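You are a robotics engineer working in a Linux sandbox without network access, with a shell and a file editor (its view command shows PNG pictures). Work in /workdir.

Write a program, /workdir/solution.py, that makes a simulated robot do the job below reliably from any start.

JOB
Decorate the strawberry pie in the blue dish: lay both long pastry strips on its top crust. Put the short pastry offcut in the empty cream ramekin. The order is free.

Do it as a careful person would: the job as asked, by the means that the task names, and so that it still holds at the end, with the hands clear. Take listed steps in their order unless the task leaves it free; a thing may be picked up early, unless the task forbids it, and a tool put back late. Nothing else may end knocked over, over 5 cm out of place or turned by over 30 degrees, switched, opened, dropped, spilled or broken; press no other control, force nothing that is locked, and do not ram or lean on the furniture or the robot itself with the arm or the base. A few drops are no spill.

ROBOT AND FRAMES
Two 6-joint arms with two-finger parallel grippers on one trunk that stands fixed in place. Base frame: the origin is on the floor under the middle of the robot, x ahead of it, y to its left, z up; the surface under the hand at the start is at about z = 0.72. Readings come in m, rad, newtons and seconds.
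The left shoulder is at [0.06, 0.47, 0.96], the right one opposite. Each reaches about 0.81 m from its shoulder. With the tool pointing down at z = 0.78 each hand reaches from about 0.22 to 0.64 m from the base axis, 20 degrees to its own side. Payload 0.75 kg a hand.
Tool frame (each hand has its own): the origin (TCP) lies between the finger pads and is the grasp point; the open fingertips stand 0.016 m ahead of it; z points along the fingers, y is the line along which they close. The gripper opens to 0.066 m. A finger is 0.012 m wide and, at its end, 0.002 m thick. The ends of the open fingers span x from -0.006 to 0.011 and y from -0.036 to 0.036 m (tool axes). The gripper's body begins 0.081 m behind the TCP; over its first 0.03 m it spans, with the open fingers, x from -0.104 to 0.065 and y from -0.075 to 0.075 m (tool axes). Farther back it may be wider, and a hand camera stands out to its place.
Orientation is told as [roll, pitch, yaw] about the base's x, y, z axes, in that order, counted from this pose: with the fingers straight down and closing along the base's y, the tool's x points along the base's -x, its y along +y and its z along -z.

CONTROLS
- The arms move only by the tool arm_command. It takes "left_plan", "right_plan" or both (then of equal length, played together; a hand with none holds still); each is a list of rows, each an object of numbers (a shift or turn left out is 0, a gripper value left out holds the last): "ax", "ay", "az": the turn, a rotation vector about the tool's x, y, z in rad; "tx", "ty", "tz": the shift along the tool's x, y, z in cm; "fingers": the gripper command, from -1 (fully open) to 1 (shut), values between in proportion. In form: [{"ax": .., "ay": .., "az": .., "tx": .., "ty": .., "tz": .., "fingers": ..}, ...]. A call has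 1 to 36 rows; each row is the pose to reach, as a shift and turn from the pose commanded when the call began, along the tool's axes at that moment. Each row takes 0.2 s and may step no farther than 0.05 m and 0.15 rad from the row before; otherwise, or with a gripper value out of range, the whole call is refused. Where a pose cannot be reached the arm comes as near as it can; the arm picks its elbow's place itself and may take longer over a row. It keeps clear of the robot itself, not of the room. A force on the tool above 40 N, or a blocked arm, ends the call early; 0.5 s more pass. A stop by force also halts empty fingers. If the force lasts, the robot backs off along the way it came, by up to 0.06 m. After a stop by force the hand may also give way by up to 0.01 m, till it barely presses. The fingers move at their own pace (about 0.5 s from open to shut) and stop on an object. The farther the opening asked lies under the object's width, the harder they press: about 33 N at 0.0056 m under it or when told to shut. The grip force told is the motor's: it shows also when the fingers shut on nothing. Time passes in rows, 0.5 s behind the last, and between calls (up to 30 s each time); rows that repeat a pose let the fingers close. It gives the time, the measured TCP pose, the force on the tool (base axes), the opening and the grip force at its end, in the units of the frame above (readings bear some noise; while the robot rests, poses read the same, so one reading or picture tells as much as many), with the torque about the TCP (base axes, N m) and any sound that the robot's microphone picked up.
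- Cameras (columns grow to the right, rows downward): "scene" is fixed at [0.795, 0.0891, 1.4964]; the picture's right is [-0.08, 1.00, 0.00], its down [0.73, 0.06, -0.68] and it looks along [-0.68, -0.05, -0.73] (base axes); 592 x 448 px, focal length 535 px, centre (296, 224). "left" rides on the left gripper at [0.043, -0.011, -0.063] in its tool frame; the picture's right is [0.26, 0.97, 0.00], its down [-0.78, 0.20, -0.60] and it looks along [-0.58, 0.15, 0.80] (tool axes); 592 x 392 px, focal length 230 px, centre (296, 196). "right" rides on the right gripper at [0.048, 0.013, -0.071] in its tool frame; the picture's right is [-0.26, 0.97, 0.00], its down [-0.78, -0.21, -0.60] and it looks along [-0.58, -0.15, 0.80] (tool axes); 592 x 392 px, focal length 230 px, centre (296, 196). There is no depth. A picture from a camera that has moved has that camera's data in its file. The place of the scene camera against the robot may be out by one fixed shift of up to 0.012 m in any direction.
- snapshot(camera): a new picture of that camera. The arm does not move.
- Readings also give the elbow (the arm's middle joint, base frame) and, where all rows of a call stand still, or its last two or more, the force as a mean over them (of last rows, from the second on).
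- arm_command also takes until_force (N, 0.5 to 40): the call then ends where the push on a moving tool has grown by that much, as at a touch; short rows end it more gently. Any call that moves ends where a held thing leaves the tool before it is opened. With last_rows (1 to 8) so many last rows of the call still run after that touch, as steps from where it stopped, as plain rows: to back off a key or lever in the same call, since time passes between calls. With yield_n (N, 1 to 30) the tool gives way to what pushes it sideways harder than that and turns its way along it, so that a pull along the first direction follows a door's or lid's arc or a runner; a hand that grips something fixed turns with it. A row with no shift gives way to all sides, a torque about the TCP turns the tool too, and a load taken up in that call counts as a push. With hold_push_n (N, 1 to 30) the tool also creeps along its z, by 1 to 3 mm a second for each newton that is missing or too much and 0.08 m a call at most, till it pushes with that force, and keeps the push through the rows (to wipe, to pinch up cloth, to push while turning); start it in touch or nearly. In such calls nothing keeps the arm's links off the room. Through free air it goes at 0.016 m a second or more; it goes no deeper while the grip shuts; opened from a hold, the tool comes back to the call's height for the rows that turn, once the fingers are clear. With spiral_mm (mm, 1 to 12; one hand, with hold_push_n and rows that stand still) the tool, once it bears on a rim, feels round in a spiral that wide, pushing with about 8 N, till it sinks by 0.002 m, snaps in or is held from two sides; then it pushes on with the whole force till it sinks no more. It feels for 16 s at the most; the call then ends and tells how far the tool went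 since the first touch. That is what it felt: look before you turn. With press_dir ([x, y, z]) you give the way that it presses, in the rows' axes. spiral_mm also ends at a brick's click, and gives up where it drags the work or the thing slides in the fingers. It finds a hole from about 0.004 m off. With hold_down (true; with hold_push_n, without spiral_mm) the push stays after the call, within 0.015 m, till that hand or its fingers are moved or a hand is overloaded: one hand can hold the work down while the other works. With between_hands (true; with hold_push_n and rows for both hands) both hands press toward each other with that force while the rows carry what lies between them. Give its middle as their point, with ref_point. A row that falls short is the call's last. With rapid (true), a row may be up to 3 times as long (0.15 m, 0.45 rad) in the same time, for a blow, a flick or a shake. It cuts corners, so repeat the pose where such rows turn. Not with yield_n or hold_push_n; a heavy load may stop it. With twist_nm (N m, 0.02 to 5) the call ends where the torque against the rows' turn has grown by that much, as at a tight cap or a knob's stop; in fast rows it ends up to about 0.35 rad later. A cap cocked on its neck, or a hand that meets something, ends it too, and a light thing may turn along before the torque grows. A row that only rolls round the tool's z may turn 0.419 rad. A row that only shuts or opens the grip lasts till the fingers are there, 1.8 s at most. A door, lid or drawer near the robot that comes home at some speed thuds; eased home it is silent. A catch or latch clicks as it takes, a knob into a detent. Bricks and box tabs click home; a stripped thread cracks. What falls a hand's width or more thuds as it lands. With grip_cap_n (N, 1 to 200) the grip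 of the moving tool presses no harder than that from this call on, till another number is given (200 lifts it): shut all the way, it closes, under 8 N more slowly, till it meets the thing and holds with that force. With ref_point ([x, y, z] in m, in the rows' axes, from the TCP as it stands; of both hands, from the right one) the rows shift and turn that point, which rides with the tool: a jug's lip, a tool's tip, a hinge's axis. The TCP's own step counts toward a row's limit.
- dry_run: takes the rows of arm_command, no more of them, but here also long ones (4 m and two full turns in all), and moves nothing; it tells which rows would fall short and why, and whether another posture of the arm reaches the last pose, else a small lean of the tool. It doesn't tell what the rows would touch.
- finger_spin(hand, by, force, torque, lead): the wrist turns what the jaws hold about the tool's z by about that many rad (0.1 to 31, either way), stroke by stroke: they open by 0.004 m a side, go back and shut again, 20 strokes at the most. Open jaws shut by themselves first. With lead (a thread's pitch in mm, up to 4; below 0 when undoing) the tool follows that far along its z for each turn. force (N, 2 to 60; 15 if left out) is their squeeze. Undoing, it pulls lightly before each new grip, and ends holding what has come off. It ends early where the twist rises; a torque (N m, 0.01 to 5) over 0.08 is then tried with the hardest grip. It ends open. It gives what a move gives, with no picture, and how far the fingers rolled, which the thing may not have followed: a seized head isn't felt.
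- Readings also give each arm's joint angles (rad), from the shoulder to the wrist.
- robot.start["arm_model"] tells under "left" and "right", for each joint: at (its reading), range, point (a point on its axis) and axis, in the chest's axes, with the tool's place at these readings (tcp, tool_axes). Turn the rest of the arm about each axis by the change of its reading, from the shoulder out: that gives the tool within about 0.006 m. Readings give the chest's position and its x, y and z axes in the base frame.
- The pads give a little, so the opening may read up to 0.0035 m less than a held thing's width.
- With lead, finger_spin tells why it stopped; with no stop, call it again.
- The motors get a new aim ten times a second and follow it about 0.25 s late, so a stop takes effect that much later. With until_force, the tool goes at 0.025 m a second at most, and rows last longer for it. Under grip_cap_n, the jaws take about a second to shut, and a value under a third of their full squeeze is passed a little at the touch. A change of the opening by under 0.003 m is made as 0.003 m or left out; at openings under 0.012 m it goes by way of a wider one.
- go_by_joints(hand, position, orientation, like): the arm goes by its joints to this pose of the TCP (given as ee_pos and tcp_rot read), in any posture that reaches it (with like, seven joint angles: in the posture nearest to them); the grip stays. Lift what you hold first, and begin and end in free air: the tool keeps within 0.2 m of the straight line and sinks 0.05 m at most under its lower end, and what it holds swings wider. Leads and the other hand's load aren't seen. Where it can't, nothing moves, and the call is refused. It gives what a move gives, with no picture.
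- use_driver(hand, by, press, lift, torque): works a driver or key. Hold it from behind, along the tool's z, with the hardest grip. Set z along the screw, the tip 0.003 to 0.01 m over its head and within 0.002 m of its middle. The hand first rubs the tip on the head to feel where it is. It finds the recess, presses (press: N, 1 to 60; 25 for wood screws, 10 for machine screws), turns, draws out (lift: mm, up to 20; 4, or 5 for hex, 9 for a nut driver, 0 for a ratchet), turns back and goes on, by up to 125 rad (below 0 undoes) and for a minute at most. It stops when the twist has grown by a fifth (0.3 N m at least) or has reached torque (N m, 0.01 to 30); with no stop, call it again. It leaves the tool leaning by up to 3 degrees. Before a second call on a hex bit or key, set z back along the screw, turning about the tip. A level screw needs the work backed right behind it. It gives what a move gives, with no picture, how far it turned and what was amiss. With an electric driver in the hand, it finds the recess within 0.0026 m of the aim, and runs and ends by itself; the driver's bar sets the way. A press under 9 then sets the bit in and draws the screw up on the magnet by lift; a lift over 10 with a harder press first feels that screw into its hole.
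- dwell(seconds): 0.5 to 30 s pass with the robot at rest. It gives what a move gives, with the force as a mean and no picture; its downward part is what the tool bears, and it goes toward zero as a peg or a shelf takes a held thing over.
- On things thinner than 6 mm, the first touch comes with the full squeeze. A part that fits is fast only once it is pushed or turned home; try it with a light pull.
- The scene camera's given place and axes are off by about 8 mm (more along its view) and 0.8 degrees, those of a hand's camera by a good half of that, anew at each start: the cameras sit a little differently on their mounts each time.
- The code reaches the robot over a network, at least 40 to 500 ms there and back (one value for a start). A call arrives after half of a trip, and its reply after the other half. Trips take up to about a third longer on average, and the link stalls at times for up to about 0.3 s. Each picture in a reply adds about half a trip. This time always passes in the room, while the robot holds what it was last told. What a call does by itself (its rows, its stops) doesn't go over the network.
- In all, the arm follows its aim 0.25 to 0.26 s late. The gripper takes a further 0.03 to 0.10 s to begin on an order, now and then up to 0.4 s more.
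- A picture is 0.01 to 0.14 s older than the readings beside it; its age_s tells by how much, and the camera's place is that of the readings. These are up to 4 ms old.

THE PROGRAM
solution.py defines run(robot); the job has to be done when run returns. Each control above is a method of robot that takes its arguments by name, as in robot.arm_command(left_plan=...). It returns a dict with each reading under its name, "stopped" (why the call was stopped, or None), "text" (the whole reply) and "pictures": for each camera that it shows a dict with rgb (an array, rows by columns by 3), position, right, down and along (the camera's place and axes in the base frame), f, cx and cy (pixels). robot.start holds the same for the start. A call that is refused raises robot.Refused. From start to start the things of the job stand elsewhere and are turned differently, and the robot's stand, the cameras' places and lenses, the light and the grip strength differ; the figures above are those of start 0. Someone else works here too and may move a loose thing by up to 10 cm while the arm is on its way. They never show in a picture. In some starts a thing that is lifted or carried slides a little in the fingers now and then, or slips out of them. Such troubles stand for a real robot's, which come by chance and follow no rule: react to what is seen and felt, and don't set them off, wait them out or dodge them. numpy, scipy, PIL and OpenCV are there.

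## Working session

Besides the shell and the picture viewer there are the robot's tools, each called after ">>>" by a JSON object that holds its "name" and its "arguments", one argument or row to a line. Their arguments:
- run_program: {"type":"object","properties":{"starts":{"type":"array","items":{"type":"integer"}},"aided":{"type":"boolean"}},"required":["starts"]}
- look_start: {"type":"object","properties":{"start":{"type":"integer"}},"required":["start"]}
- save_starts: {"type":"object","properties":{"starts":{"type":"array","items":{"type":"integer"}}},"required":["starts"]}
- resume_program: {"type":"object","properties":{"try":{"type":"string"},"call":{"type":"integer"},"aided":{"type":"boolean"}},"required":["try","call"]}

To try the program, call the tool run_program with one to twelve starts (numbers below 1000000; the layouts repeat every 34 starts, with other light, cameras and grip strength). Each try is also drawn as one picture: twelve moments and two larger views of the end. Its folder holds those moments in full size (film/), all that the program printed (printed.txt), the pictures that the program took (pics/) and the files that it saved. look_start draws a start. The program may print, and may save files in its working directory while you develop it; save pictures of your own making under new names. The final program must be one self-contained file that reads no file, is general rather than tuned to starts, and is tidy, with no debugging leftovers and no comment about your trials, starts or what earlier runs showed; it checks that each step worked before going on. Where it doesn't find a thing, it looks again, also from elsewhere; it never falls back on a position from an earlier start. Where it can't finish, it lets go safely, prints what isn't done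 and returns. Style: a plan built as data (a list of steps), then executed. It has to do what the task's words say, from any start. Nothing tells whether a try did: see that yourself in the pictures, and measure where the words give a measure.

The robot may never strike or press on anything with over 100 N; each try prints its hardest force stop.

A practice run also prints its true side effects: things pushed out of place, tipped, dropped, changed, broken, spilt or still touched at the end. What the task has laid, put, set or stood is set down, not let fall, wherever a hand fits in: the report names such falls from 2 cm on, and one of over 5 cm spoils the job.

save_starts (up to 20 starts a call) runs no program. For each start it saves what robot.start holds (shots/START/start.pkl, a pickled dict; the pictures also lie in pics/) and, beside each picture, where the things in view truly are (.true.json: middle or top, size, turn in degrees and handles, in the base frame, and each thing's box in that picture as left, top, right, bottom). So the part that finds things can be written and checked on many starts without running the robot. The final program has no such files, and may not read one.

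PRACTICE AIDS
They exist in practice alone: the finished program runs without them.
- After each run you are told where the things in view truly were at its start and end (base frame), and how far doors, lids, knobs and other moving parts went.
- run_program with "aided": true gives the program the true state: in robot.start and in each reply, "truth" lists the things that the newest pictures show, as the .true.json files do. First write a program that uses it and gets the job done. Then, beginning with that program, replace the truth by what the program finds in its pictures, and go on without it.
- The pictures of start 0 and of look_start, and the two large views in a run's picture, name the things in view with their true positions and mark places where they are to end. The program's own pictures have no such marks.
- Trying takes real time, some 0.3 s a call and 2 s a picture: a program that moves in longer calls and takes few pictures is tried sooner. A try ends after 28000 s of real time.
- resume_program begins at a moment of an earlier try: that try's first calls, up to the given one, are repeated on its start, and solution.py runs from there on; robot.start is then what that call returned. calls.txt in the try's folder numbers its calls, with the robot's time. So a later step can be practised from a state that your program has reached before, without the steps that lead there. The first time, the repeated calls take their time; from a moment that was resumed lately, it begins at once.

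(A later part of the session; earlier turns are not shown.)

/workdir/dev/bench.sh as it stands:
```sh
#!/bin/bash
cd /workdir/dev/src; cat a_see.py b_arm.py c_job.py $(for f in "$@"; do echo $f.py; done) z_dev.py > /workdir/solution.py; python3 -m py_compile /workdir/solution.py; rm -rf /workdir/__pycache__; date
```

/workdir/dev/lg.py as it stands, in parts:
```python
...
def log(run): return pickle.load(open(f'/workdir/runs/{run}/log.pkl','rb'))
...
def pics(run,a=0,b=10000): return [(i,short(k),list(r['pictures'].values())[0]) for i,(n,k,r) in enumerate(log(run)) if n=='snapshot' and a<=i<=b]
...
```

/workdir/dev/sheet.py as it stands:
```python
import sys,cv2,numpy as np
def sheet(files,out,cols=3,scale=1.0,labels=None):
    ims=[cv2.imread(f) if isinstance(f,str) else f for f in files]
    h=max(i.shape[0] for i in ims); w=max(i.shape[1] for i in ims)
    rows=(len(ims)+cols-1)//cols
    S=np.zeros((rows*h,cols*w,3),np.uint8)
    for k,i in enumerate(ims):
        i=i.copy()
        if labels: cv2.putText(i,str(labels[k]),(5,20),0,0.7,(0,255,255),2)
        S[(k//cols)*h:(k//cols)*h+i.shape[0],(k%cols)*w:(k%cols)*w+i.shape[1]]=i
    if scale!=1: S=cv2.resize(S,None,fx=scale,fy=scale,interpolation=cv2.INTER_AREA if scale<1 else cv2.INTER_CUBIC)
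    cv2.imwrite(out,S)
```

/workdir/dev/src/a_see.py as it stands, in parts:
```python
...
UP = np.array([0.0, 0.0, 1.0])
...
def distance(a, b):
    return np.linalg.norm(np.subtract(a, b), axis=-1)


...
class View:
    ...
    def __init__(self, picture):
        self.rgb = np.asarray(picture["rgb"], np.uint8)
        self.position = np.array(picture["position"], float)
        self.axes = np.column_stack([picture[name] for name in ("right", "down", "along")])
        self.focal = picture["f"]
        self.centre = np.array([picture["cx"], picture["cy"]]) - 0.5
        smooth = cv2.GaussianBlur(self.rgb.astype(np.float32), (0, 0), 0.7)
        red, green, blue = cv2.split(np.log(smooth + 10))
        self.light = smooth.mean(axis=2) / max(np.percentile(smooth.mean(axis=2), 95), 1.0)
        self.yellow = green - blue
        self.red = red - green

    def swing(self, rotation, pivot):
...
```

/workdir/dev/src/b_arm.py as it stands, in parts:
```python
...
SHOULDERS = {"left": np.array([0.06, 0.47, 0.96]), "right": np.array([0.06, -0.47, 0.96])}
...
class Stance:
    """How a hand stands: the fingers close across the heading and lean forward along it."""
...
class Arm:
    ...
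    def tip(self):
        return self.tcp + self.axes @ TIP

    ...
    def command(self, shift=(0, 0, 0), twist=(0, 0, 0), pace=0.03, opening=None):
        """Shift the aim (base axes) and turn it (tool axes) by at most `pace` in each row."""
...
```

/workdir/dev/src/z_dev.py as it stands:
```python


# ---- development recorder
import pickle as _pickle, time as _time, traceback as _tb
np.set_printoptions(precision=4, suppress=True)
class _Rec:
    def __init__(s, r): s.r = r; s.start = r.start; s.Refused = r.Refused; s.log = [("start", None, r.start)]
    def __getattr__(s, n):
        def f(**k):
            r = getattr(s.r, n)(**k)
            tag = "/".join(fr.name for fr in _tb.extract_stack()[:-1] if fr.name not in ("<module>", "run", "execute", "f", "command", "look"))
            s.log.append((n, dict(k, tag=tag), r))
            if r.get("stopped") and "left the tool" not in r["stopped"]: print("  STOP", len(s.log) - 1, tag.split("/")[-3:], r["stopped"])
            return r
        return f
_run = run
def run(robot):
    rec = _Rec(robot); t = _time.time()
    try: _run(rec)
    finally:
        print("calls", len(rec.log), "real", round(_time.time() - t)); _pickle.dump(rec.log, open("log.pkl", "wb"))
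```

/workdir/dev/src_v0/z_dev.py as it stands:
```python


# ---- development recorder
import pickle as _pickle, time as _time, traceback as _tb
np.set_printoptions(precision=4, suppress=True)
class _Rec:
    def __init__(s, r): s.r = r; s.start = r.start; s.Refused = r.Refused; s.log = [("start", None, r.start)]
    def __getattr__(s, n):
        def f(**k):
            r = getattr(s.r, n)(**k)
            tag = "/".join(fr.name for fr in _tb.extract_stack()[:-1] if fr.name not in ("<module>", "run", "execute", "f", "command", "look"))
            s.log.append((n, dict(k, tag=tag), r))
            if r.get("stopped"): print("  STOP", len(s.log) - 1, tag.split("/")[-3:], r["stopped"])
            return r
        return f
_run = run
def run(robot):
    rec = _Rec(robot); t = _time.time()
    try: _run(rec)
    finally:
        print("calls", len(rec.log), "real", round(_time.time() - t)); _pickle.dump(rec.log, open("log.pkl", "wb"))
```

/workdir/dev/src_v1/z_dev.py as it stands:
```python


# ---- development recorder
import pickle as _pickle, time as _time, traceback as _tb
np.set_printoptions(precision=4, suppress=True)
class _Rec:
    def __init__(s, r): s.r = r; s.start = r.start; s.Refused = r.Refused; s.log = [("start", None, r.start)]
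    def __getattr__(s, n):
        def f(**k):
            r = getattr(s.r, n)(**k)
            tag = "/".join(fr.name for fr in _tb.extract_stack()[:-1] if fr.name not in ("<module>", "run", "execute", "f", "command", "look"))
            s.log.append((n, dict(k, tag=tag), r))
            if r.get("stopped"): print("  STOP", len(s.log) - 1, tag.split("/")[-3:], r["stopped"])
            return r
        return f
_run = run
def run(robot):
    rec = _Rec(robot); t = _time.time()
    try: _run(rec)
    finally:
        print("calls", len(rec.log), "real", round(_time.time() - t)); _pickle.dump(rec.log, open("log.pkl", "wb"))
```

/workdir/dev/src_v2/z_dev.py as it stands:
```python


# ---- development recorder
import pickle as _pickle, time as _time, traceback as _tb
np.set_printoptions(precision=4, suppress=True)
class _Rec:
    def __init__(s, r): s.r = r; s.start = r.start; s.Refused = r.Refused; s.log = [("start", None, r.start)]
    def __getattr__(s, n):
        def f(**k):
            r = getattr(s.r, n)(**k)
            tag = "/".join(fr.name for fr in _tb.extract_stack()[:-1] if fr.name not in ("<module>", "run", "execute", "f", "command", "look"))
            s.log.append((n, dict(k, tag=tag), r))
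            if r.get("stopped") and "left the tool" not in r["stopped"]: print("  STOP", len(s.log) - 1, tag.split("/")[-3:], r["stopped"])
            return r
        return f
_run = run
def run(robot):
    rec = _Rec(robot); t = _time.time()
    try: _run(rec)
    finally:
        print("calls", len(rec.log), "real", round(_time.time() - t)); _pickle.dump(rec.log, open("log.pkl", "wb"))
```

>>> {"name": "save_starts", "arguments": {
  "starts": [140,141,142,143,144,145,146,147,148,149,150,151,152,153,154,155,156,157,158,159]
}}

```text
shots/140: start.pkl, pics/000_scene.true.json, pics/000_right.true.json, pics/000_left.true.json
shots/141: start.pkl, pics/000_scene.true.json, pics/000_right.true.json, pics/000_left.true.json
shots/142: start.pkl, pics/000_scene.true.json, pics/000_right.true.json, pics/000_left.true.json
shots/143: start.pkl, pics/000_scene.true.json, pics/000_right.true.json, pics/000_left.true.json
shots/144: start.pkl, pics/000_scene.true.json, pics/000_right.true.json, pics/000_left.true.json
shots/145: start.pkl, pics/000_scene.true.json, pics/000_right.true.json, pics/000_left.true.json
shots/146: start.pkl, pics/000_scene.true.json, pics/000_right.true.json, pics/000_left.true.json
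shots/147: start.pkl, pics/000_scene.true.json, pics/000_right.true.json, pics/000_left.true.json
shots/148: start.pkl, pics/000_scene.true.json, pics/000_right.true.json, pics/000_left.true.json
shots/149: start.pkl, pics/000_scene.true.json, pics/000_right.true.json, pics/000_left.true.json
shots/150: start.pkl, pics/000_scene.true.json, pics/000_right.true.json, pics/000_left.true.json
shots/151: start.pkl, pics/000_scene.true.json, pics/000_right.true.json, pics/000_left.true.json
shots/152: start.pkl, pics/000_scene.true.json, pics/000_right.true.json, pics/000_left.true.json
shots/153: start.pkl, pics/000_scene.true.json, pics/000_right.true.json, pics/000_left.true.json
shots/154: start.pkl, pics/000_scene.true.json, pics/000_right.true.json, pics/000_left.true.json
shots/155: start.pkl, pics/000_scene.true.json, pics/000_right.true.json, pics/000_left.true.json
shots/156: start.pkl, pics/000_scene.true.json, pics/000_right.true.json, pics/000_left.true.json
shots/157: start.pkl, pics/000_scene.true.json, pics/000_right.true.json, pics/000_left.true.json
shots/158: start.pkl, pics/000_scene.true.json, pics/000_right.true.json, pics/000_left.true.json
shots/159: start.pkl, pics/000_scene.true.json, pics/000_right.true.json, pics/000_left.true.json
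```

```bash
cd /workdir; cat > dev/ed.py <<'E'
def sub(path, old, new):
    s=open(path).read(); assert s.count(old)==1,(path,old[:60],s.count(old)); open(path,'w').write(s.replace(old,new))
def between(path, a, b, new):
    s=open(path).read(); i=s.index(a); j=s.index(b,i) if b else len(s); open(path,'w').write(s[:i]+new+s[j:])
A,B,C='/workdir/dev/src/a_see.py','/workdir/dev/src/b_arm.py','/workdir/dev/src/c_job.py'
E
python3 - <<'E'
import sys; sys.path.insert(0,'dev')
from ed import *
sub(A,'''        self.red = red - green
''','''        self.red = red - green - np.percentile((red - green)[self.light > 0.4], 15)  # less the colour cast
''')
E
dev/build.sh; python3 dev/t_plan.py see | cut -c1-150; python3 dev/lg.py 028_start39 truth 130 200 | grep strip | cut -c1-110 | head -40
```

```text
926 /workdir/solution.py
22 True 3 ['offcut[0.348 0.027]', 'strip[0.318 0.129]']
25 True 3 ['strip[0.479 0.141]']
27 True 3 ['offcut[ 0.347 -0.076]', 'strip[0.316 0.024]', 'strip[0.418 0.026]']
114 True 3 ['offcut[ 0.362 -0.101]', 'strip[ 0.43  -0.004]', 'strip[ 0.332 -0.005]']
119 False 1 
149 False 1 
94
132 g/has_pastry strip [0.403, 0.394, 0.784] top 0.794 sides [15. 40.]
132 g/has_pastry strip [0.449, 0.085, 0.722] top 0.724 sides [62. 14.]
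133 lay_in_goal/look_at_scene strip [0.403, 0.394, 0.784] top 0.794 sides [15. 40.]
133 lay_in_goal/look_at_scene strip [0.449, 0.085, 0.722] top 0.724 sides [62. 14.]
138 straddle/hover_over_piece strip [0.403, 0.394, 0.784] top 0.794 sides [15. 40.]
138 straddle/hover_over_piece strip [0.449, 0.085, 0.722] top 0.724 sides [62. 14.]
140 straddle/hover_over_piece strip [0.403, 0.394, 0.784] top 0.794 sides [15. 40.]
140 straddle/hover_over_piece strip [0.449, 0.085, 0.722] top 0.724 sides [62. 14.]
143 g/straddle strip [0.403, 0.394, 0.784] top 0.794 sides [15. 40.]
143 g/straddle strip [0.449, 0.085, 0.722] top 0.724 sides [62. 14.]
153 g/has_pastry strip [0.403, 0.394, 0.784] top 0.794 sides [15. 40.]
153 g/has_pastry strip [0.442, 0.08, 0.752] top 0.788 sides [71. 13.]
155 g/has_pastry strip [0.403, 0.394, 0.784] top 0.794 sides [15. 40.]
155 g/has_pastry strip [0.422, 0.077, 0.754] top 0.798 sides [79. 13.]
157 g/has_pastry strip [0.403, 0.394, 0.784] top 0.794 sides [15. 40.]
157 g/has_pastry strip [0.422, 0.089, 0.754] top 0.798 sides [ 3. 56.]
158 lay_in_goal/look_at_scene strip [0.403, 0.394, 0.784] top 0.794 sides [15. 40.]
158 lay_in_goal/look_at_scene strip [0.421, 0.089, 0.754] top 0.798 sides [ 3. 56.]
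162 hover_over_vessel/see_vessel strip [0.403, 0.394, 0.784] top 0.794 sides [15. 40.]
162 hover_over_vessel/see_vessel strip [0.384, 0.242, 0.783] top 0.884 sides [ 13. 280.]
163 <lambda>/_state strip [0.403, 0.394, 0.784] top 0.794 sides [15. 40.]
163 <lambda>/_state strip [0.384, 0.242, 0.783] top 0.884 sides [ 12. 280.]
173 _pre/_state strip [0.403, 0.394, 0.784] top 0.794 sides [15. 40.]
173 _pre/_state strip [0.373, 0.243, 0.773] top 0.828 sides [  2. 258.]
180 g/has_pastry strip [0.403, 0.394, 0.784] top 0.794 sides [15. 40.]
180 g/has_pastry strip [0.377, 0.221, 0.761] top 0.795 sides [  0. 254.]
181 lay_in_goal/look_at_scene strip [0.403, 0.394, 0.784] top 0.794 sides [15. 40.]
181 lay_in_goal/look_at_scene strip [0.377, 0.221, 0.76] top 0.794 sides [  0. 254.]
187 survey/look_at_scene strip [0.403, 0.394, 0.784] top 0.794 sides [15. 40.]
187 survey/look_at_scene strip [0.405, 0.231, 0.757] top 0.786 sides [129.  62.]
191 _run_code/survey strip [0.403, 0.394, 0.784] top 0.794 sides [15. 40.]
191 _run_code/survey strip [0.405, 0.231, 0.757] top 0.787 sides [131.  63.]
194 straddle/hover_over_piece strip [0.403, 0.394, 0.784] top 0.794 sides [15. 40.]
194 straddle/hover_over_piece strip [0.405, 0.231, 0.757] top 0.787 sides [131.  63.]
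198 survey/look_at_scene strip [0.403, 0.394, 0.784] top 0.794 sides [15. 40.]
198 survey/look_at_scene strip [0.405, 0.231, 0.757] top 0.787 sides [131.  63.]
```

```bash
cd /workdir; python3 - <<'E'
import sys; sys.path.insert(0,'dev')
from lg import *
ims=[];lab=[]
for run,a,b in (('028_start39',105,132),('028_start39',143,173)):
    for i,t,p in pics(run,a,b):
        if p['rgb'].shape[0]==392: ims.append(p['rgb'][0:260,146:446,::-1]); lab.append(f'{i} {t.split("/")[-1][:10]}')
for s in (119,149): ims.append(cv2.resize(cv2.imread(f'shots/{s}/pics/000_scene.png'),(300,227))); lab.append(s)
sheet(ims,'dev/view/a.png',5,1.0,lab)
E
```

```text
(no output)
```

View /workdir/dev/view/a.png

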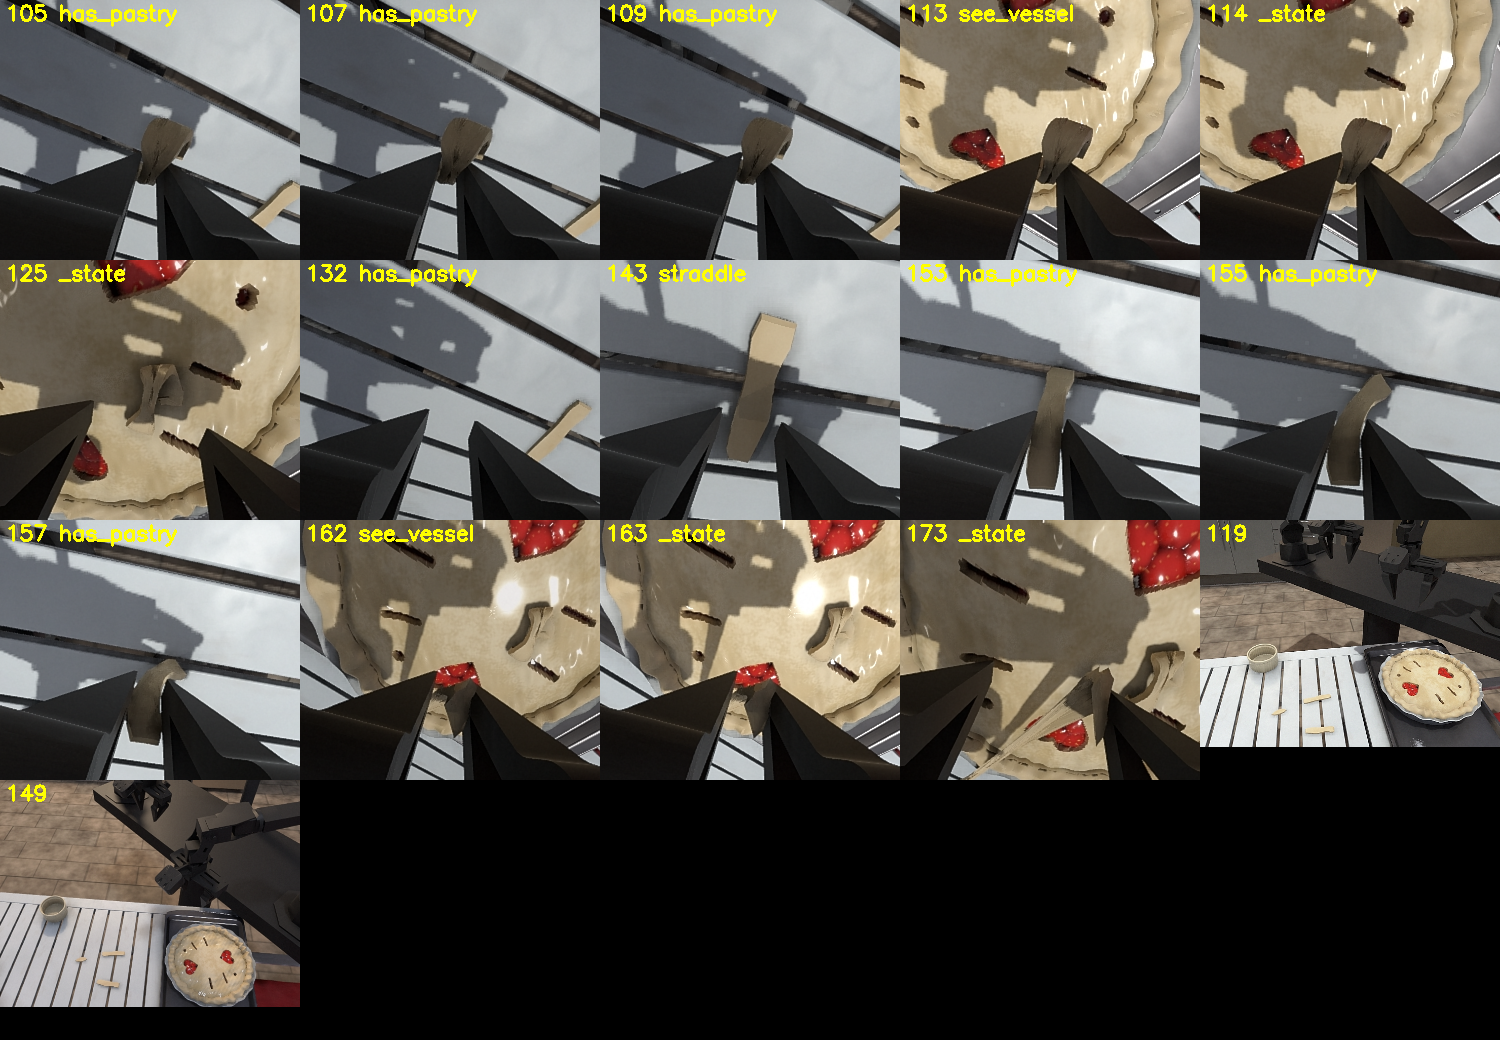

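```bash
cd /workdir; python3 - <<'E'
import sys,glob,os; sys.path.insert(0,'dev')
from lg import *
ims=[];lab=[];n=0
for d in sorted(glob.glob('runs/0*/log.pkl')):
    run=d.split('/')[1]
    if int(run[:3])<12 or int(run[:3]) in range(22,28): continue
    L=log(run); prev=None
    for i,(nm,k,r) in enumerate(L):
        if nm!='snapshot' or 'truth' not in r: continue
        p=list(r['pictures'].values())[0]
        if p['rgb'].shape[0]!=392: continue
        T=[t for t in r['truth'] if t['name']=='pastry strip' and 'corners' in t]
        big=[t for t in T if np.linalg.norm(np.array(t['corners'])[:,None]-np.array(t['corners']),axis=-1).max()>0.085]
        if big:
            t=big[0]; c=np.array(t['corners']); print(run,i,k['tag'].split('/')[-1],t['centre'],t['top_z'],round(np.linalg.norm(c[:,None]-c,axis=-1).max()*1000))
            ims+=[prev['rgb'][0:260,146:446,::-1],p['rgb'][0:260,146:446,::-1]]; lab+=[run[:3]+run[9:],i]; break
        prev=p
sheet(ims[:30],'dev/view/a.png',6,0.9,lab[:30])
E
```

```text
012_start3 62 note [0.427, 0.031, 0.749] 0.818 104
012_start5 84 pick_up [0.258, 0.022, 0.724] 0.734 90
013_start5 62 note [0.406, 0.412, 0.778] 0.784 85
016_start20 90 has_pastry [0.428, 0.028, 0.842] 0.892 91
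016_start22 215 see_vessel [0.411, 0.385, 0.818] 0.871 183
016_start24 223 has_pastry [0.416, 0.043, 0.81] 0.878 111
020_start9 79 state [0.349, 0.025, 0.723] 0.727 85
021_start0 94 hover_over_piece [0.456, 0.029, 0.731] 0.835 210
021_start2 69 hover_over_piece [0.446, 0.044, 0.729] 0.832 125
021_start20 89 hover_over_piece [0.442, 0.06, 0.742] 0.832 177
021_start7 138 state [0.444, 0.029, 0.778] 0.836 103
028_start39 162 see_vessel [0.384, 0.242, 0.783] 0.884 282
```

View /workdir/dev/view/a.png

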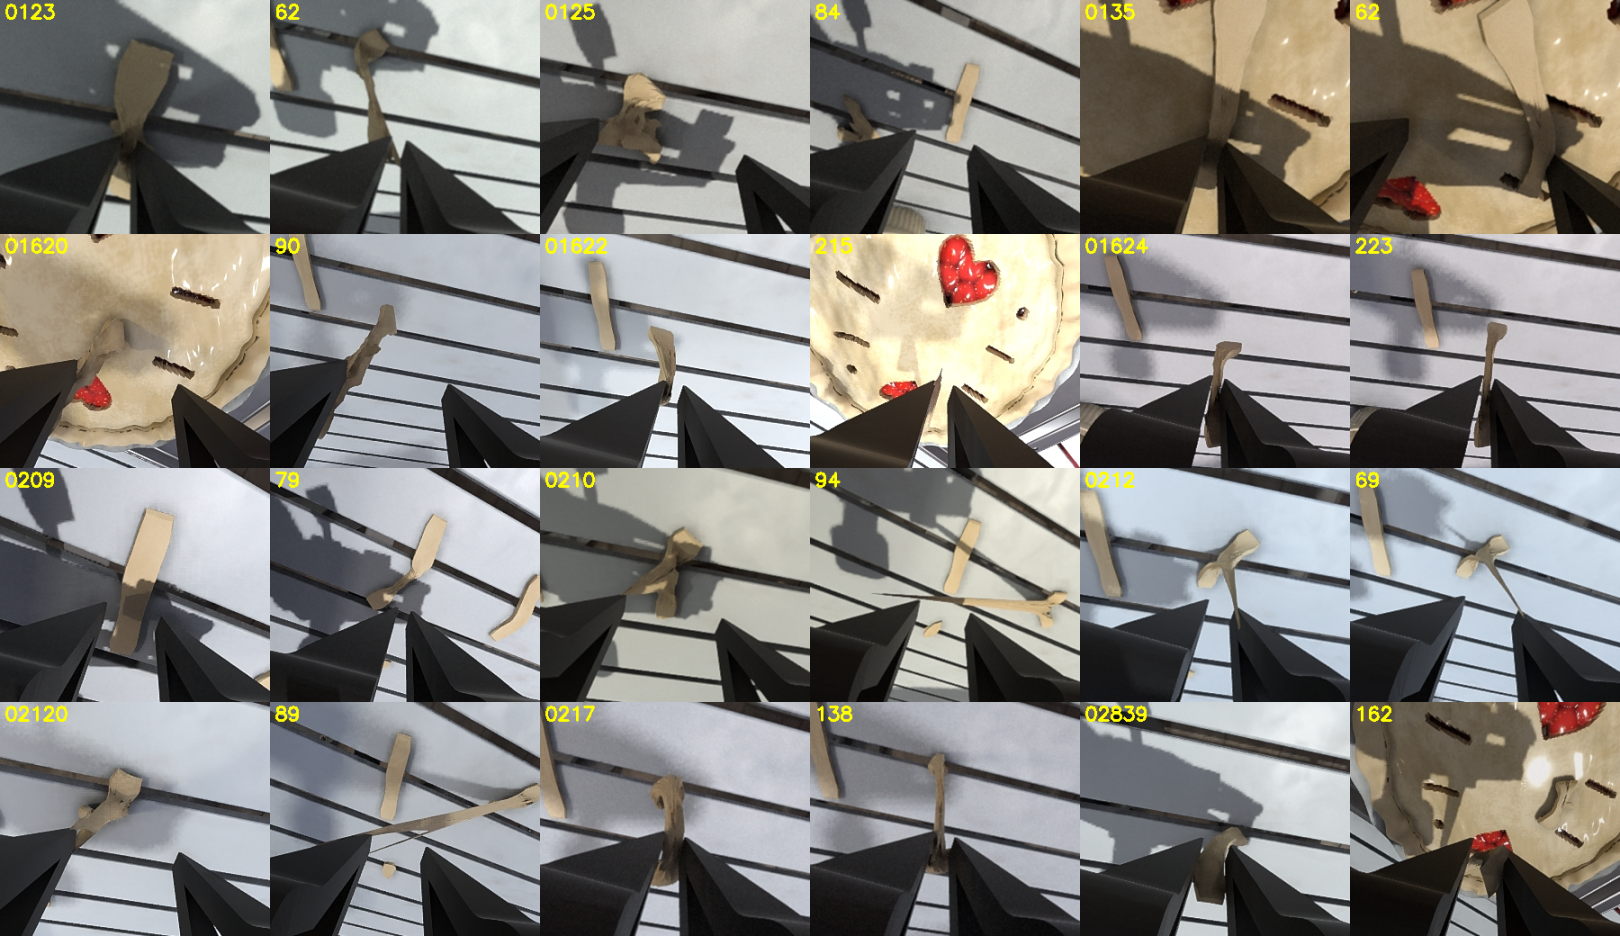

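```bash
cd /workdir; python3 dev/lg.py 028_start39 calls 143 153 | cut -c1-130; cat > dev/src/w7.py <<'E'


class Bare(Arm):
    def __init__(s, robot, hand):
        s.robot, s.hand, s.reading, s.error, s.mount, s.load = robot, hand, robot.start, np.eye(3), np.zeros(3), None
        a = s.read_axes; s.stance = Stance(np.arctan2(-a[0, 1], a[1, 1]), 0.0)
def run(robot):
    robot.start = robot.arm_command(left_plan=[dict(tx=0.0)])
    arm = min((Bare(robot, h) for h in SHOULDERS), key=lambda a: a.tip[2]); z = arm.tip[2]
    def st():
        T = [t for t in robot.snapshot(camera=arm.hand)["truth"] if t["name"] in ("pastry strip", "pastry offcut")]
        t = min(T, key=lambda t: distance(t["centre"], arm.tip)); c = np.array(t["corners"])
        print(f"h{(arm.tip[2]-z)*1000:.0f}(L{distance(c[:, None], c).max()*1000:.0f} c{t['centre'][2]*1000-720:.0f})", end=" ")
    st()
    for dz in (0.02, 0.01, 0.01, 0.01, 0.01, 0.015, 0.02):
        arm.command(dz * UP, pace=0.01); st()
E
dev/bench.sh w7
```

```text
143 snap
144 lower/play l 1 [0.2 0.7 5.8] t 150.6 [0.4499, 0.0741, 0.7461] F [-14.7, 15.6, 5.7] 0.0262 
145 lower/play l 1 [0.8 0.1 4.2] t 151.4 [0.4509, 0.0733, 0.7432] F [-8.5, 8.6, 4.7] 0.0262 
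146 lower/play l 1 [ 1.2 -0.7  2.4] t 152.1 [0.4517, 0.0723, 0.7425] F [4.2, -4.3, 5.0] 0.0262 
147 lower/play l 1 [ 2.  -1.4  1.9] t 152.9 [0.4494, 0.0749, 0.7374] F [9.5, -6.6, 4.2] 0.0262 
148 lower/play l 1 [0.2 0.3 2. ] t 153.7 [0.4494, 0.0749, 0.7374] F [1.5, -1.0, 6.1] 0.0262 
149 lower/play l 1 [0.1 0.1 2. ] t 154.4 [0.4495, 0.0747, 0.7373] F [-17.6, 17.3, 8.2] 0.0262 
150 straddle/play l 1 [-0.5 -0.3 -8. ] t 155.2 [0.448, 0.0759, 0.7375] F [-9.5, 8.6, 1.1] 0.0262 
151 set_opening/play l 2 [0 0 0] t 160.9 [0.4478, 0.076, 0.7374] F [0.2, -0.3, 1.1] 0.0131 
152 pick_up/play l 8 [ -4.1  -3.1 -69.8] t 163.1 [0.442, 0.0807, 0.7877] F [-1.6, 1.8, -8.8] 0.0131 
153 snap
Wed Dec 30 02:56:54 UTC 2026
```

>>> {"name": "resume_program", "arguments": {
  "try": "runs/028_start39",
  "call": 151,
  "aided": true
}}

```text
start 39: the program ran to its end; ended at 170 s after 16 calls; force stops 0; side effects: none; picture: runs/032_start39/film.png
truly, at the start (base frame, m): pastry offcut middle [0.379, -0.02, 0.722]; ramekin middle [0.329, -0.122, 0.743], turned -89.0 degrees; pastry strip middle [0.349, 0.078, 0.722]; strawberry pie middle [0.372, 0.387, 0.753]; pastry strip middle [0.449, 0.085, 0.722]; pie dish middle [0.372, 0.384, 0.751], turned 0.0 degrees; baking sheet middle [0.39, 0.38, 0.729], turned 0.0 degrees
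truly, at the end (base frame, m): pastry offcut middle [0.333, -0.122, 0.73]; ramekin middle [0.329, -0.122, 0.743], turned -89.0 degrees; pastry strip middle [0.403, 0.394, 0.784]; strawberry pie middle [0.372, 0.387, 0.753]; pastry strip middle [0.454, 0.085, 0.723]; baking sheet middle [0.39, 0.38, 0.729], turned 0.0 degrees; pie dish middle [0.372, 0.384, 0.751], turned 0.0 degrees; glass measuring jug middle [0.8, 0.0, 0.779], turned -90.0 degrees; pastry board middle [0.55, -0.62, 0.728], turned -88.0 degrees
h0(L69 c2) h5(L71 c4) h14(L71 c6) h24(L71 c8) h33(L71 c3) h43(L71 c3) h57(L71 c3) h76(L71 c3) calls 17 real 16
```

```bash
cd /workdir; python3 - <<'E'
import sys; sys.path.insert(0,'dev')
from lg import *
P=pics('032_start39')
sheet([p['rgb'][0:260,176:416,::-1] for i,t,p in P[:6]],'dev/view/a.png',6,1.1)
E
ls runs | tail -8
```

```text
025_start20
026_start0
027_start5
028_start34
028_start35
028_start37
028_start39
032_start39
```

View /workdir/dev/view/a.png

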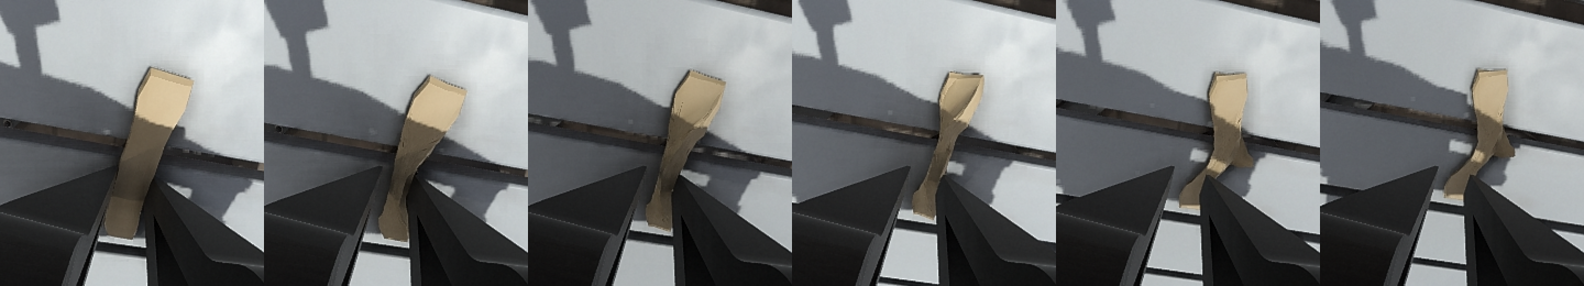

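```bash
cd /workdir; cat dev/tab.py; for f in w1 w2 w3 w4; do echo "== $f"; grep -n "unload\|choice\|c(" dev/src/$f.py | cut -c1-220 | head -6; done; grep -ln "unload\|hold_push" dev/src/v*.py dev/src/bench.py; for f in v1 v2 v3 v4 v5 v6 v7 v8; do echo "== $f"; head -c 330 dev/src/$f.py | tr '\n' ' '; echo; done
```

```text
import sys,glob,pickle,numpy as np
def load(runs):
    O=[]
    for r in runs.split(','):
        for d in sorted(glob.glob(f'/workdir/runs/{r}_start*')):
            try: O+=[dict(R,run=d[15:].replace('_start','_').lstrip('0'),sq=(R['W']-R['got'])*1000,j=j) for j,R in enumerate(pickle.load(open(d+'/out.pkl','rb'))) if 'res' in R]
            except FileNotFoundError: print('no out',d)
    return O
if __name__=='__main__':
    O=load(sys.argv[1]); key=eval('lambda R:('+sys.argv[2]+',)'); keep=eval('lambda R:'+(sys.argv[3] if len(sys.argv)>3 else 'True'))
    O=[R for R in O if keep(R)]
    for k in sorted({key(R) for R in O}):
        G=sorted([R for R in O if key(R)==k],key=lambda R:R['sq'])
        print(*k,f"{sum(R['res']=='ok' for R in G)}/{len(G)}:",' '.join(f"{R['sq']:.1f}{chr(39)*R.get('round',0)}"+(f"[{R['s5']['L']*1000:.0f}]" if R['res']=='ok' else f"{R['res'].upper()}({R['run']}:{R['j']})") for R in G))
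== w1
== w2
== w3
== w4
4:    c = job.rng.choice
5:    cycle(job, arm, piece, name, dict(w=float(c([-0.003, 0.0053])), close="fast", drop=float(c([0.002, 0.008]))))
== v1
 SEED = 1; KINDS = ("strip", "offcut") def variant(rng, piece, stance):     return dict(lean=round(np.degrees(stance.lean)), w=float(rng.choice([6.5, 7.5] if piece.kind == "strip" else [5, 6]))) def trial(arm, piece, V, state):     out = []     arm.lower(piece.xy, TABLE - 0.01); arm.command(-0.002 * UP); z0 = arm.tip[2]     arm.
== v2
 SEED = 2; KINDS = ("strip", "offcut") def variant(rng, piece, stance):     if piece.kind == "strip": return dict(lean=round(np.degrees(stance.lean)), w=7.0, o=lambda g: g + 13 if g < 0 else g - 13)     side = int(rng.choice([-1, 1]))     return dict(lean=round(np.degrees(stance.lean)), w=6.0, o=lambda g: g + 9 * side) def trial
== v3
 SEED = 3; KINDS = ("strip", "offcut") def draw(V, kind, gap):     V.hover = 0.0006; V.drop = 0.007; side = -np.sign(gap) or 1     if kind == "offcut":         V.share = 0.58; o = gap + V.rng.choice([0, 0.005]); V.name = "o%.0f" % (o * 1000 - gap * 1000); V.drop = 0.008         return o     V.share = 0.55; k = V.rng.integers(4);
== v4
 SEED = 4; KINDS = ("strip",) def draw(V, kind, gap):     V.drop = 0.005; side = -np.sign(gap) or 1     V.share = 0.0065; k = V.rng.integers(4); V.name = "CDDE"[k]     if k == 0: V.path = [(0.052, 0.065), (0.025, 0.034), (0, 0.010)]; return gap - side * 0.009     V.path = [(0.048, 0.06), (0.022, 0.03), (0, 0.010)]; return side *
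== v5
 SEED = 5; KINDS = ("strip", "offcut"); Variant.on_table = True; Variant.quiet = () def draw(V, kind, gap):     V.drop = 0.008; side = -np.sign(gap) or 1     V.slow = int(V.rng.choice([0, 2])); V.release = int(V.rng.integers(2)); V.share = 0.56 if V.piece == "A" else 0.37     V.name = "slow%d rel%d" % (V.slow, V.release)     if 
== v6
 SEED = 6; KINDS = ("strip", "offcut"); Variant.quiet = ("at", "up") def draw(V, kind, gap):     V.drop = 0.006; side = -np.sign(gap) or 1     V.share = 0.46 if V.piece == "A" else 0.38     if kind == "offcut": V.name = "-"; return gap     k = V.rng.integers(3); V.name = "P%d" % (k + 1)     if k == 0: V.path = [(0.02, 0.048), (0
== v7
 SEED = 7; KINDS = ("offcut",); Variant.on_table = True; Variant.quiet = ("at",) def draw(V, kind, gap):     V.slow = int(V.rng.choice([1, 2])); V.share = 0.38; V.name = "slow%d" % V.slow     return gap def _t(s, arm, spot, table):     arm.command(rest=6); s.note(arm, "hang"); arm.lower(spot, table + 0.006); s.note(arm, "down");
== v8
 SEED = 8; KINDS = ("offcut",); Variant.quiet = ("at",) def draw(V, kind, gap):     V.slow = 2; V.share = 0.35; V.name = "-"; V.drop = 0.006     return gap def _free(s, arm, spot, floor):     def stuck():         arm.move(at_height(spot, floor + 0.05), within=0.008, pace=0.015); r = arm.robot.snapshot(camera=arm.hand)         t 
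```

```bash
cd /workdir; cat > dev/t_touch.py <<'E'
import sys,glob,os; sys.path.insert(0,'/workdir/dev')
from lg import *
from core import *
for d in sorted(sum((glob.glob(f'runs/{r}_start*/log.pkl') for r in sys.argv[1].split(',')),[])):
    run=d.split('/')[1]; L=log(run); seen={}
    for i,(n,k,r) in enumerate(L):
        if n!='arm_command' or not(k['tag'].endswith('touch/play') or k['tag'].endswith('straddle/play')): continue
        h='left' if 'left_plan' in k else 'right'
        lo=[L[j][2] for j in range(i-4,i)]; z=[x[h+'_ee_pos'][2]*1000-736 for x in lo]; F=[x[h+'_wrist_force'][2] for x in lo]
        j=i+1
        while L[j][0]!='snapshot': j+=1
        s=L[j][2]; tip=np.array(L[j-1][2][h+'_ee_pos']); T=[t for t in s['truth'] if t['name'] in('pastry strip','pastry offcut')]
        t=min(T,key=lambda t:distance(t['centre'][:2],tip[:2])); c=np.array(t['corners'])
        name='o' if 'off' in t['name'] else 'B' if t['centre'][0]>0.4 else 'A'
        seen[name]=seen.get(name,0)+1
        lean=np.degrees(np.arccos(np.cos(r[h+'_tcp_rot'][0])*np.cos(r[h+'_tcp_rot'][1])))
        if seen[name]>1 or name=='o': continue
        print(run[1:3]+'_'+run[9:],name,'tilt%.0f'%lean,'z',*['%.1f'%a for a in z],'>%.1f'%(r[h+'_ee_pos'][2]*1000-736),'F',*['%.0f'%a for a in F[1:]],'w%.1f'%(L[j-1][2][h+'_gripper_width']*1000),'HELD' if t['top_z']>tip[2]-0.03 else 'miss','L%.0f'%(distance(c[:,None],c).max()*1000))
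E
python3 dev/t_touch.py 020,021,028 | sort -k2,2 -s
```

```text
20_0 A tilt3 z 2.7 0.6 0.5 0.5 >0.5 F 9 10 12 w10.9 HELD L40
20_1 A tilt3 z 2.1 0.9 0.9 0.9 >0.8 F 7 9 11 w9.9 HELD L39
20_11 A tilt1 z -0.8 -1.4 -1.4 -1.4 >-1.3 F 7 10 11 w10.4 miss L76
20_2 A tilt4 z 1.6 -0.7 -0.8 -0.8 >-0.8 F 6 9 12 w6.1 miss L77
20_20 A tilt3 z 1.8 1.1 1.1 1.1 >1.1 F 7 9 14 w4.8 HELD L43
20_21 A tilt5 z 6.6 5.1 4.7 4.6 >4.6 F 6 7 11 w11.0 HELD L44
20_23 A tilt4 z 3.0 1.7 1.7 1.7 >1.7 F 5 8 10 w5.9 miss L78
20_3 A tilt4 z 2.4 0.8 0.8 0.8 >0.8 F 6 7 12 w4.7 HELD L42
20_5 A tilt4 z 2.1 1.1 1.1 1.1 >1.3 F 7 10 12 w10.8 HELD L42
20_7 A tilt2 z 1.8 0.7 0.7 0.6 >0.6 F 8 12 13 w10.3 HELD L41
20_9 A tilt5 z 5.9 3.8 3.7 3.7 >3.7 F 6 7 9 w5.9 miss L85
21_1 A tilt3 z 2.1 1.0 0.8 0.7 >0.6 F 5 9 12 w9.2 HELD L39
21_11 A tilt19 z -0.4 -1.1 -1.1 -1.0 >-1.1 F 7 10 13 w22.9 miss L73
21_2 A tilt8 z 0.1 -0.8 -0.9 -0.9 >-1.0 F 7 9 11 w7.8 HELD L30
21_20 A tilt10 z 2.7 1.9 1.9 1.9 >2.1 F 7 8 9 w17.1 miss L77
21_23 A tilt10 z 3.6 2.9 2.7 2.6 >2.7 F 4 6 8 w10.2 miss L77
21_24 A tilt2 z 2.4 0.1 0.0 0.0 >0.0 F 7 11 14 w10.6 miss L75
21_3 A tilt20 z 4.0 2.5 2.4 2.4 >2.4 F 7 10 13 w8.3 HELD L30
21_9 A tilt10 z 4.9 4.3 4.3 4.3 >4.3 F 9 10 11 w9.5 HELD L44
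28_34 A tilt2 z 1.1 0.4 0.4 0.4 >0.3 F 9 10 15 w6.7 HELD L44
28_35 A tilt2 z 2.6 0.9 0.9 0.9 >0.8 F 7 9 12 w9.7 miss L65
28_39 A tilt4 z 1.8 1.0 1.0 0.9 >1.0 F 9 13 16 w9.3 miss L51
20_0 B tilt9 z 3.8 1.4 1.2 1.1 >1.1 F 2 6 9 w5.3 HELD L52
20_1 B tilt10 z 3.7 2.1 2.1 2.0 >2.1 F 6 8 11 w13.9 miss L63
20_11 B tilt7 z 3.0 -0.9 -0.9 -1.2 >-1.2 F 5 4 7 w14.2 miss L68
20_2 B tilt6 z -1.1 -2.0 -2.0 -2.1 >-2.1 F 8 11 13 w13.6 miss L51
20_20 B tilt10 z 4.6 2.0 2.1 2.1 >2.1 F 5 8 10 w13.5 HELD L52
20_21 B tilt11 z 7.8 5.8 5.8 5.8 >5.8 F 8 10 11 w4.8 HELD L61
20_23 B tilt10 z 4.3 2.4 2.6 2.6 >2.6 F 6 8 8 w5.9 miss L70
20_24 B tilt9 z 3.1 1.3 1.0 1.0 >1.0 F 5 9 10 w4.6 HELD L53
20_3 B tilt9 z 3.5 1.8 1.5 1.6 >1.7 F 6 6 10 w6.1 HELD L46
20_5 B tilt5 z 2.5 1.5 1.5 1.5 >1.5 F 8 10 12 w5.0 HELD L56
20_7 B tilt9 z 1.9 1.1 1.1 1.1 >1.1 F 7 8 11 w14.0 miss L67
20_9 B tilt12 z 8.0 5.2 5.1 5.1 >5.1 F 6 8 10 w16.0 miss L64
21_0 B tilt2 z 1.5 0.3 0.2 0.4 >0.4 F 6 8 10 w10.3 HELD L54
21_1 B tilt10 z 2.9 2.0 2.0 2.1 >2.1 F 5 7 8 w10.6 HELD L50
21_11 B tilt7 z -0.2 -0.7 -0.8 -1.2 >-1.2 F 5 4 9 w12.8 HELD L51
21_2 B tilt4 z 2.5 -1.6 -1.5 -1.5 >-1.5 F 6 7 8 w12.6 HELD L53
21_20 B tilt9 z 4.3 2.2 2.1 1.9 >1.9 F 7 8 11 w13.5 HELD L45
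21_23 B tilt10 z 7.2 2.5 2.5 2.5 >2.6 F 5 7 7 w10.6 HELD L52
21_24 B tilt2 z 1.1 0.1 0.1 0.1 >0.1 F 8 10 11 w12.0 HELD L52
21_3 B tilt10 z 2.4 1.5 1.5 1.5 >1.5 F 6 10 11 w13.0 HELD L46
21_7 B tilt2 z 1.4 0.6 0.8 0.8 >0.7 F 6 8 9 w11.2 HELD L53
21_9 B tilt6 z 4.4 3.6 3.6 3.6 >3.6 F 8 11 11 w12.6 HELD L51
28_34 B tilt2 z 1.5 0.4 0.4 0.4 >3.0 F 6 7 9 w12.9 miss L67
28_35 B tilt3 z 4.3 0.5 0.6 0.6 >0.6 F 5 9 11 w13.0 HELD L51
28_39 B tilt4 z 6.5 1.4 1.4 1.3 >1.5 F 4 6 8 w13.1 HELD L72
```

```bash
cd /workdir; python3 - <<'E'
import sys,glob,os; sys.path.insert(0,'/workdir/dev')
from lg import *
ims=[];lab=[]
for run in ['028_start35','028_start39','020_start11','021_start24','020_start2','028_start34']:
    L=log(run); I=[i for i,(n,k,r) in enumerate(L) if n=='arm_command' and 'left_plan' in k and (k['tag'].endswith('touch/play') or k['tag'].endswith('straddle/play'))]
    print(run,I)
    for i in I:
        j=i
        while L[j][0]!='snapshot': j+=1
        a=i
        while L[a][0]!='snapshot': a-=1
        T=[t for t in L[j][2]['truth'] if t['name']=='pastry strip']
        if max(t['top_z'] for t in T if t['centre'][1]<0.2)<0.75:
            for q in (a,j): ims.append(L[q][2]['pictures']['left']['rgb'][0:230,186:406,::-1]); lab.append(f'{run[1:3]}_{run[9:]} {q}')
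sheet(ims,'dev/view/a.png',6,1.2,lab)
E
```

```text
028_start35 [73, 125, 148, 171]
028_start39 [79, 102, 150]
020_start11 [39, 65]
021_start24 [98, 135, 173, 194]
020_start2 [56, 81]
028_start34 [72, 94, 144]
```

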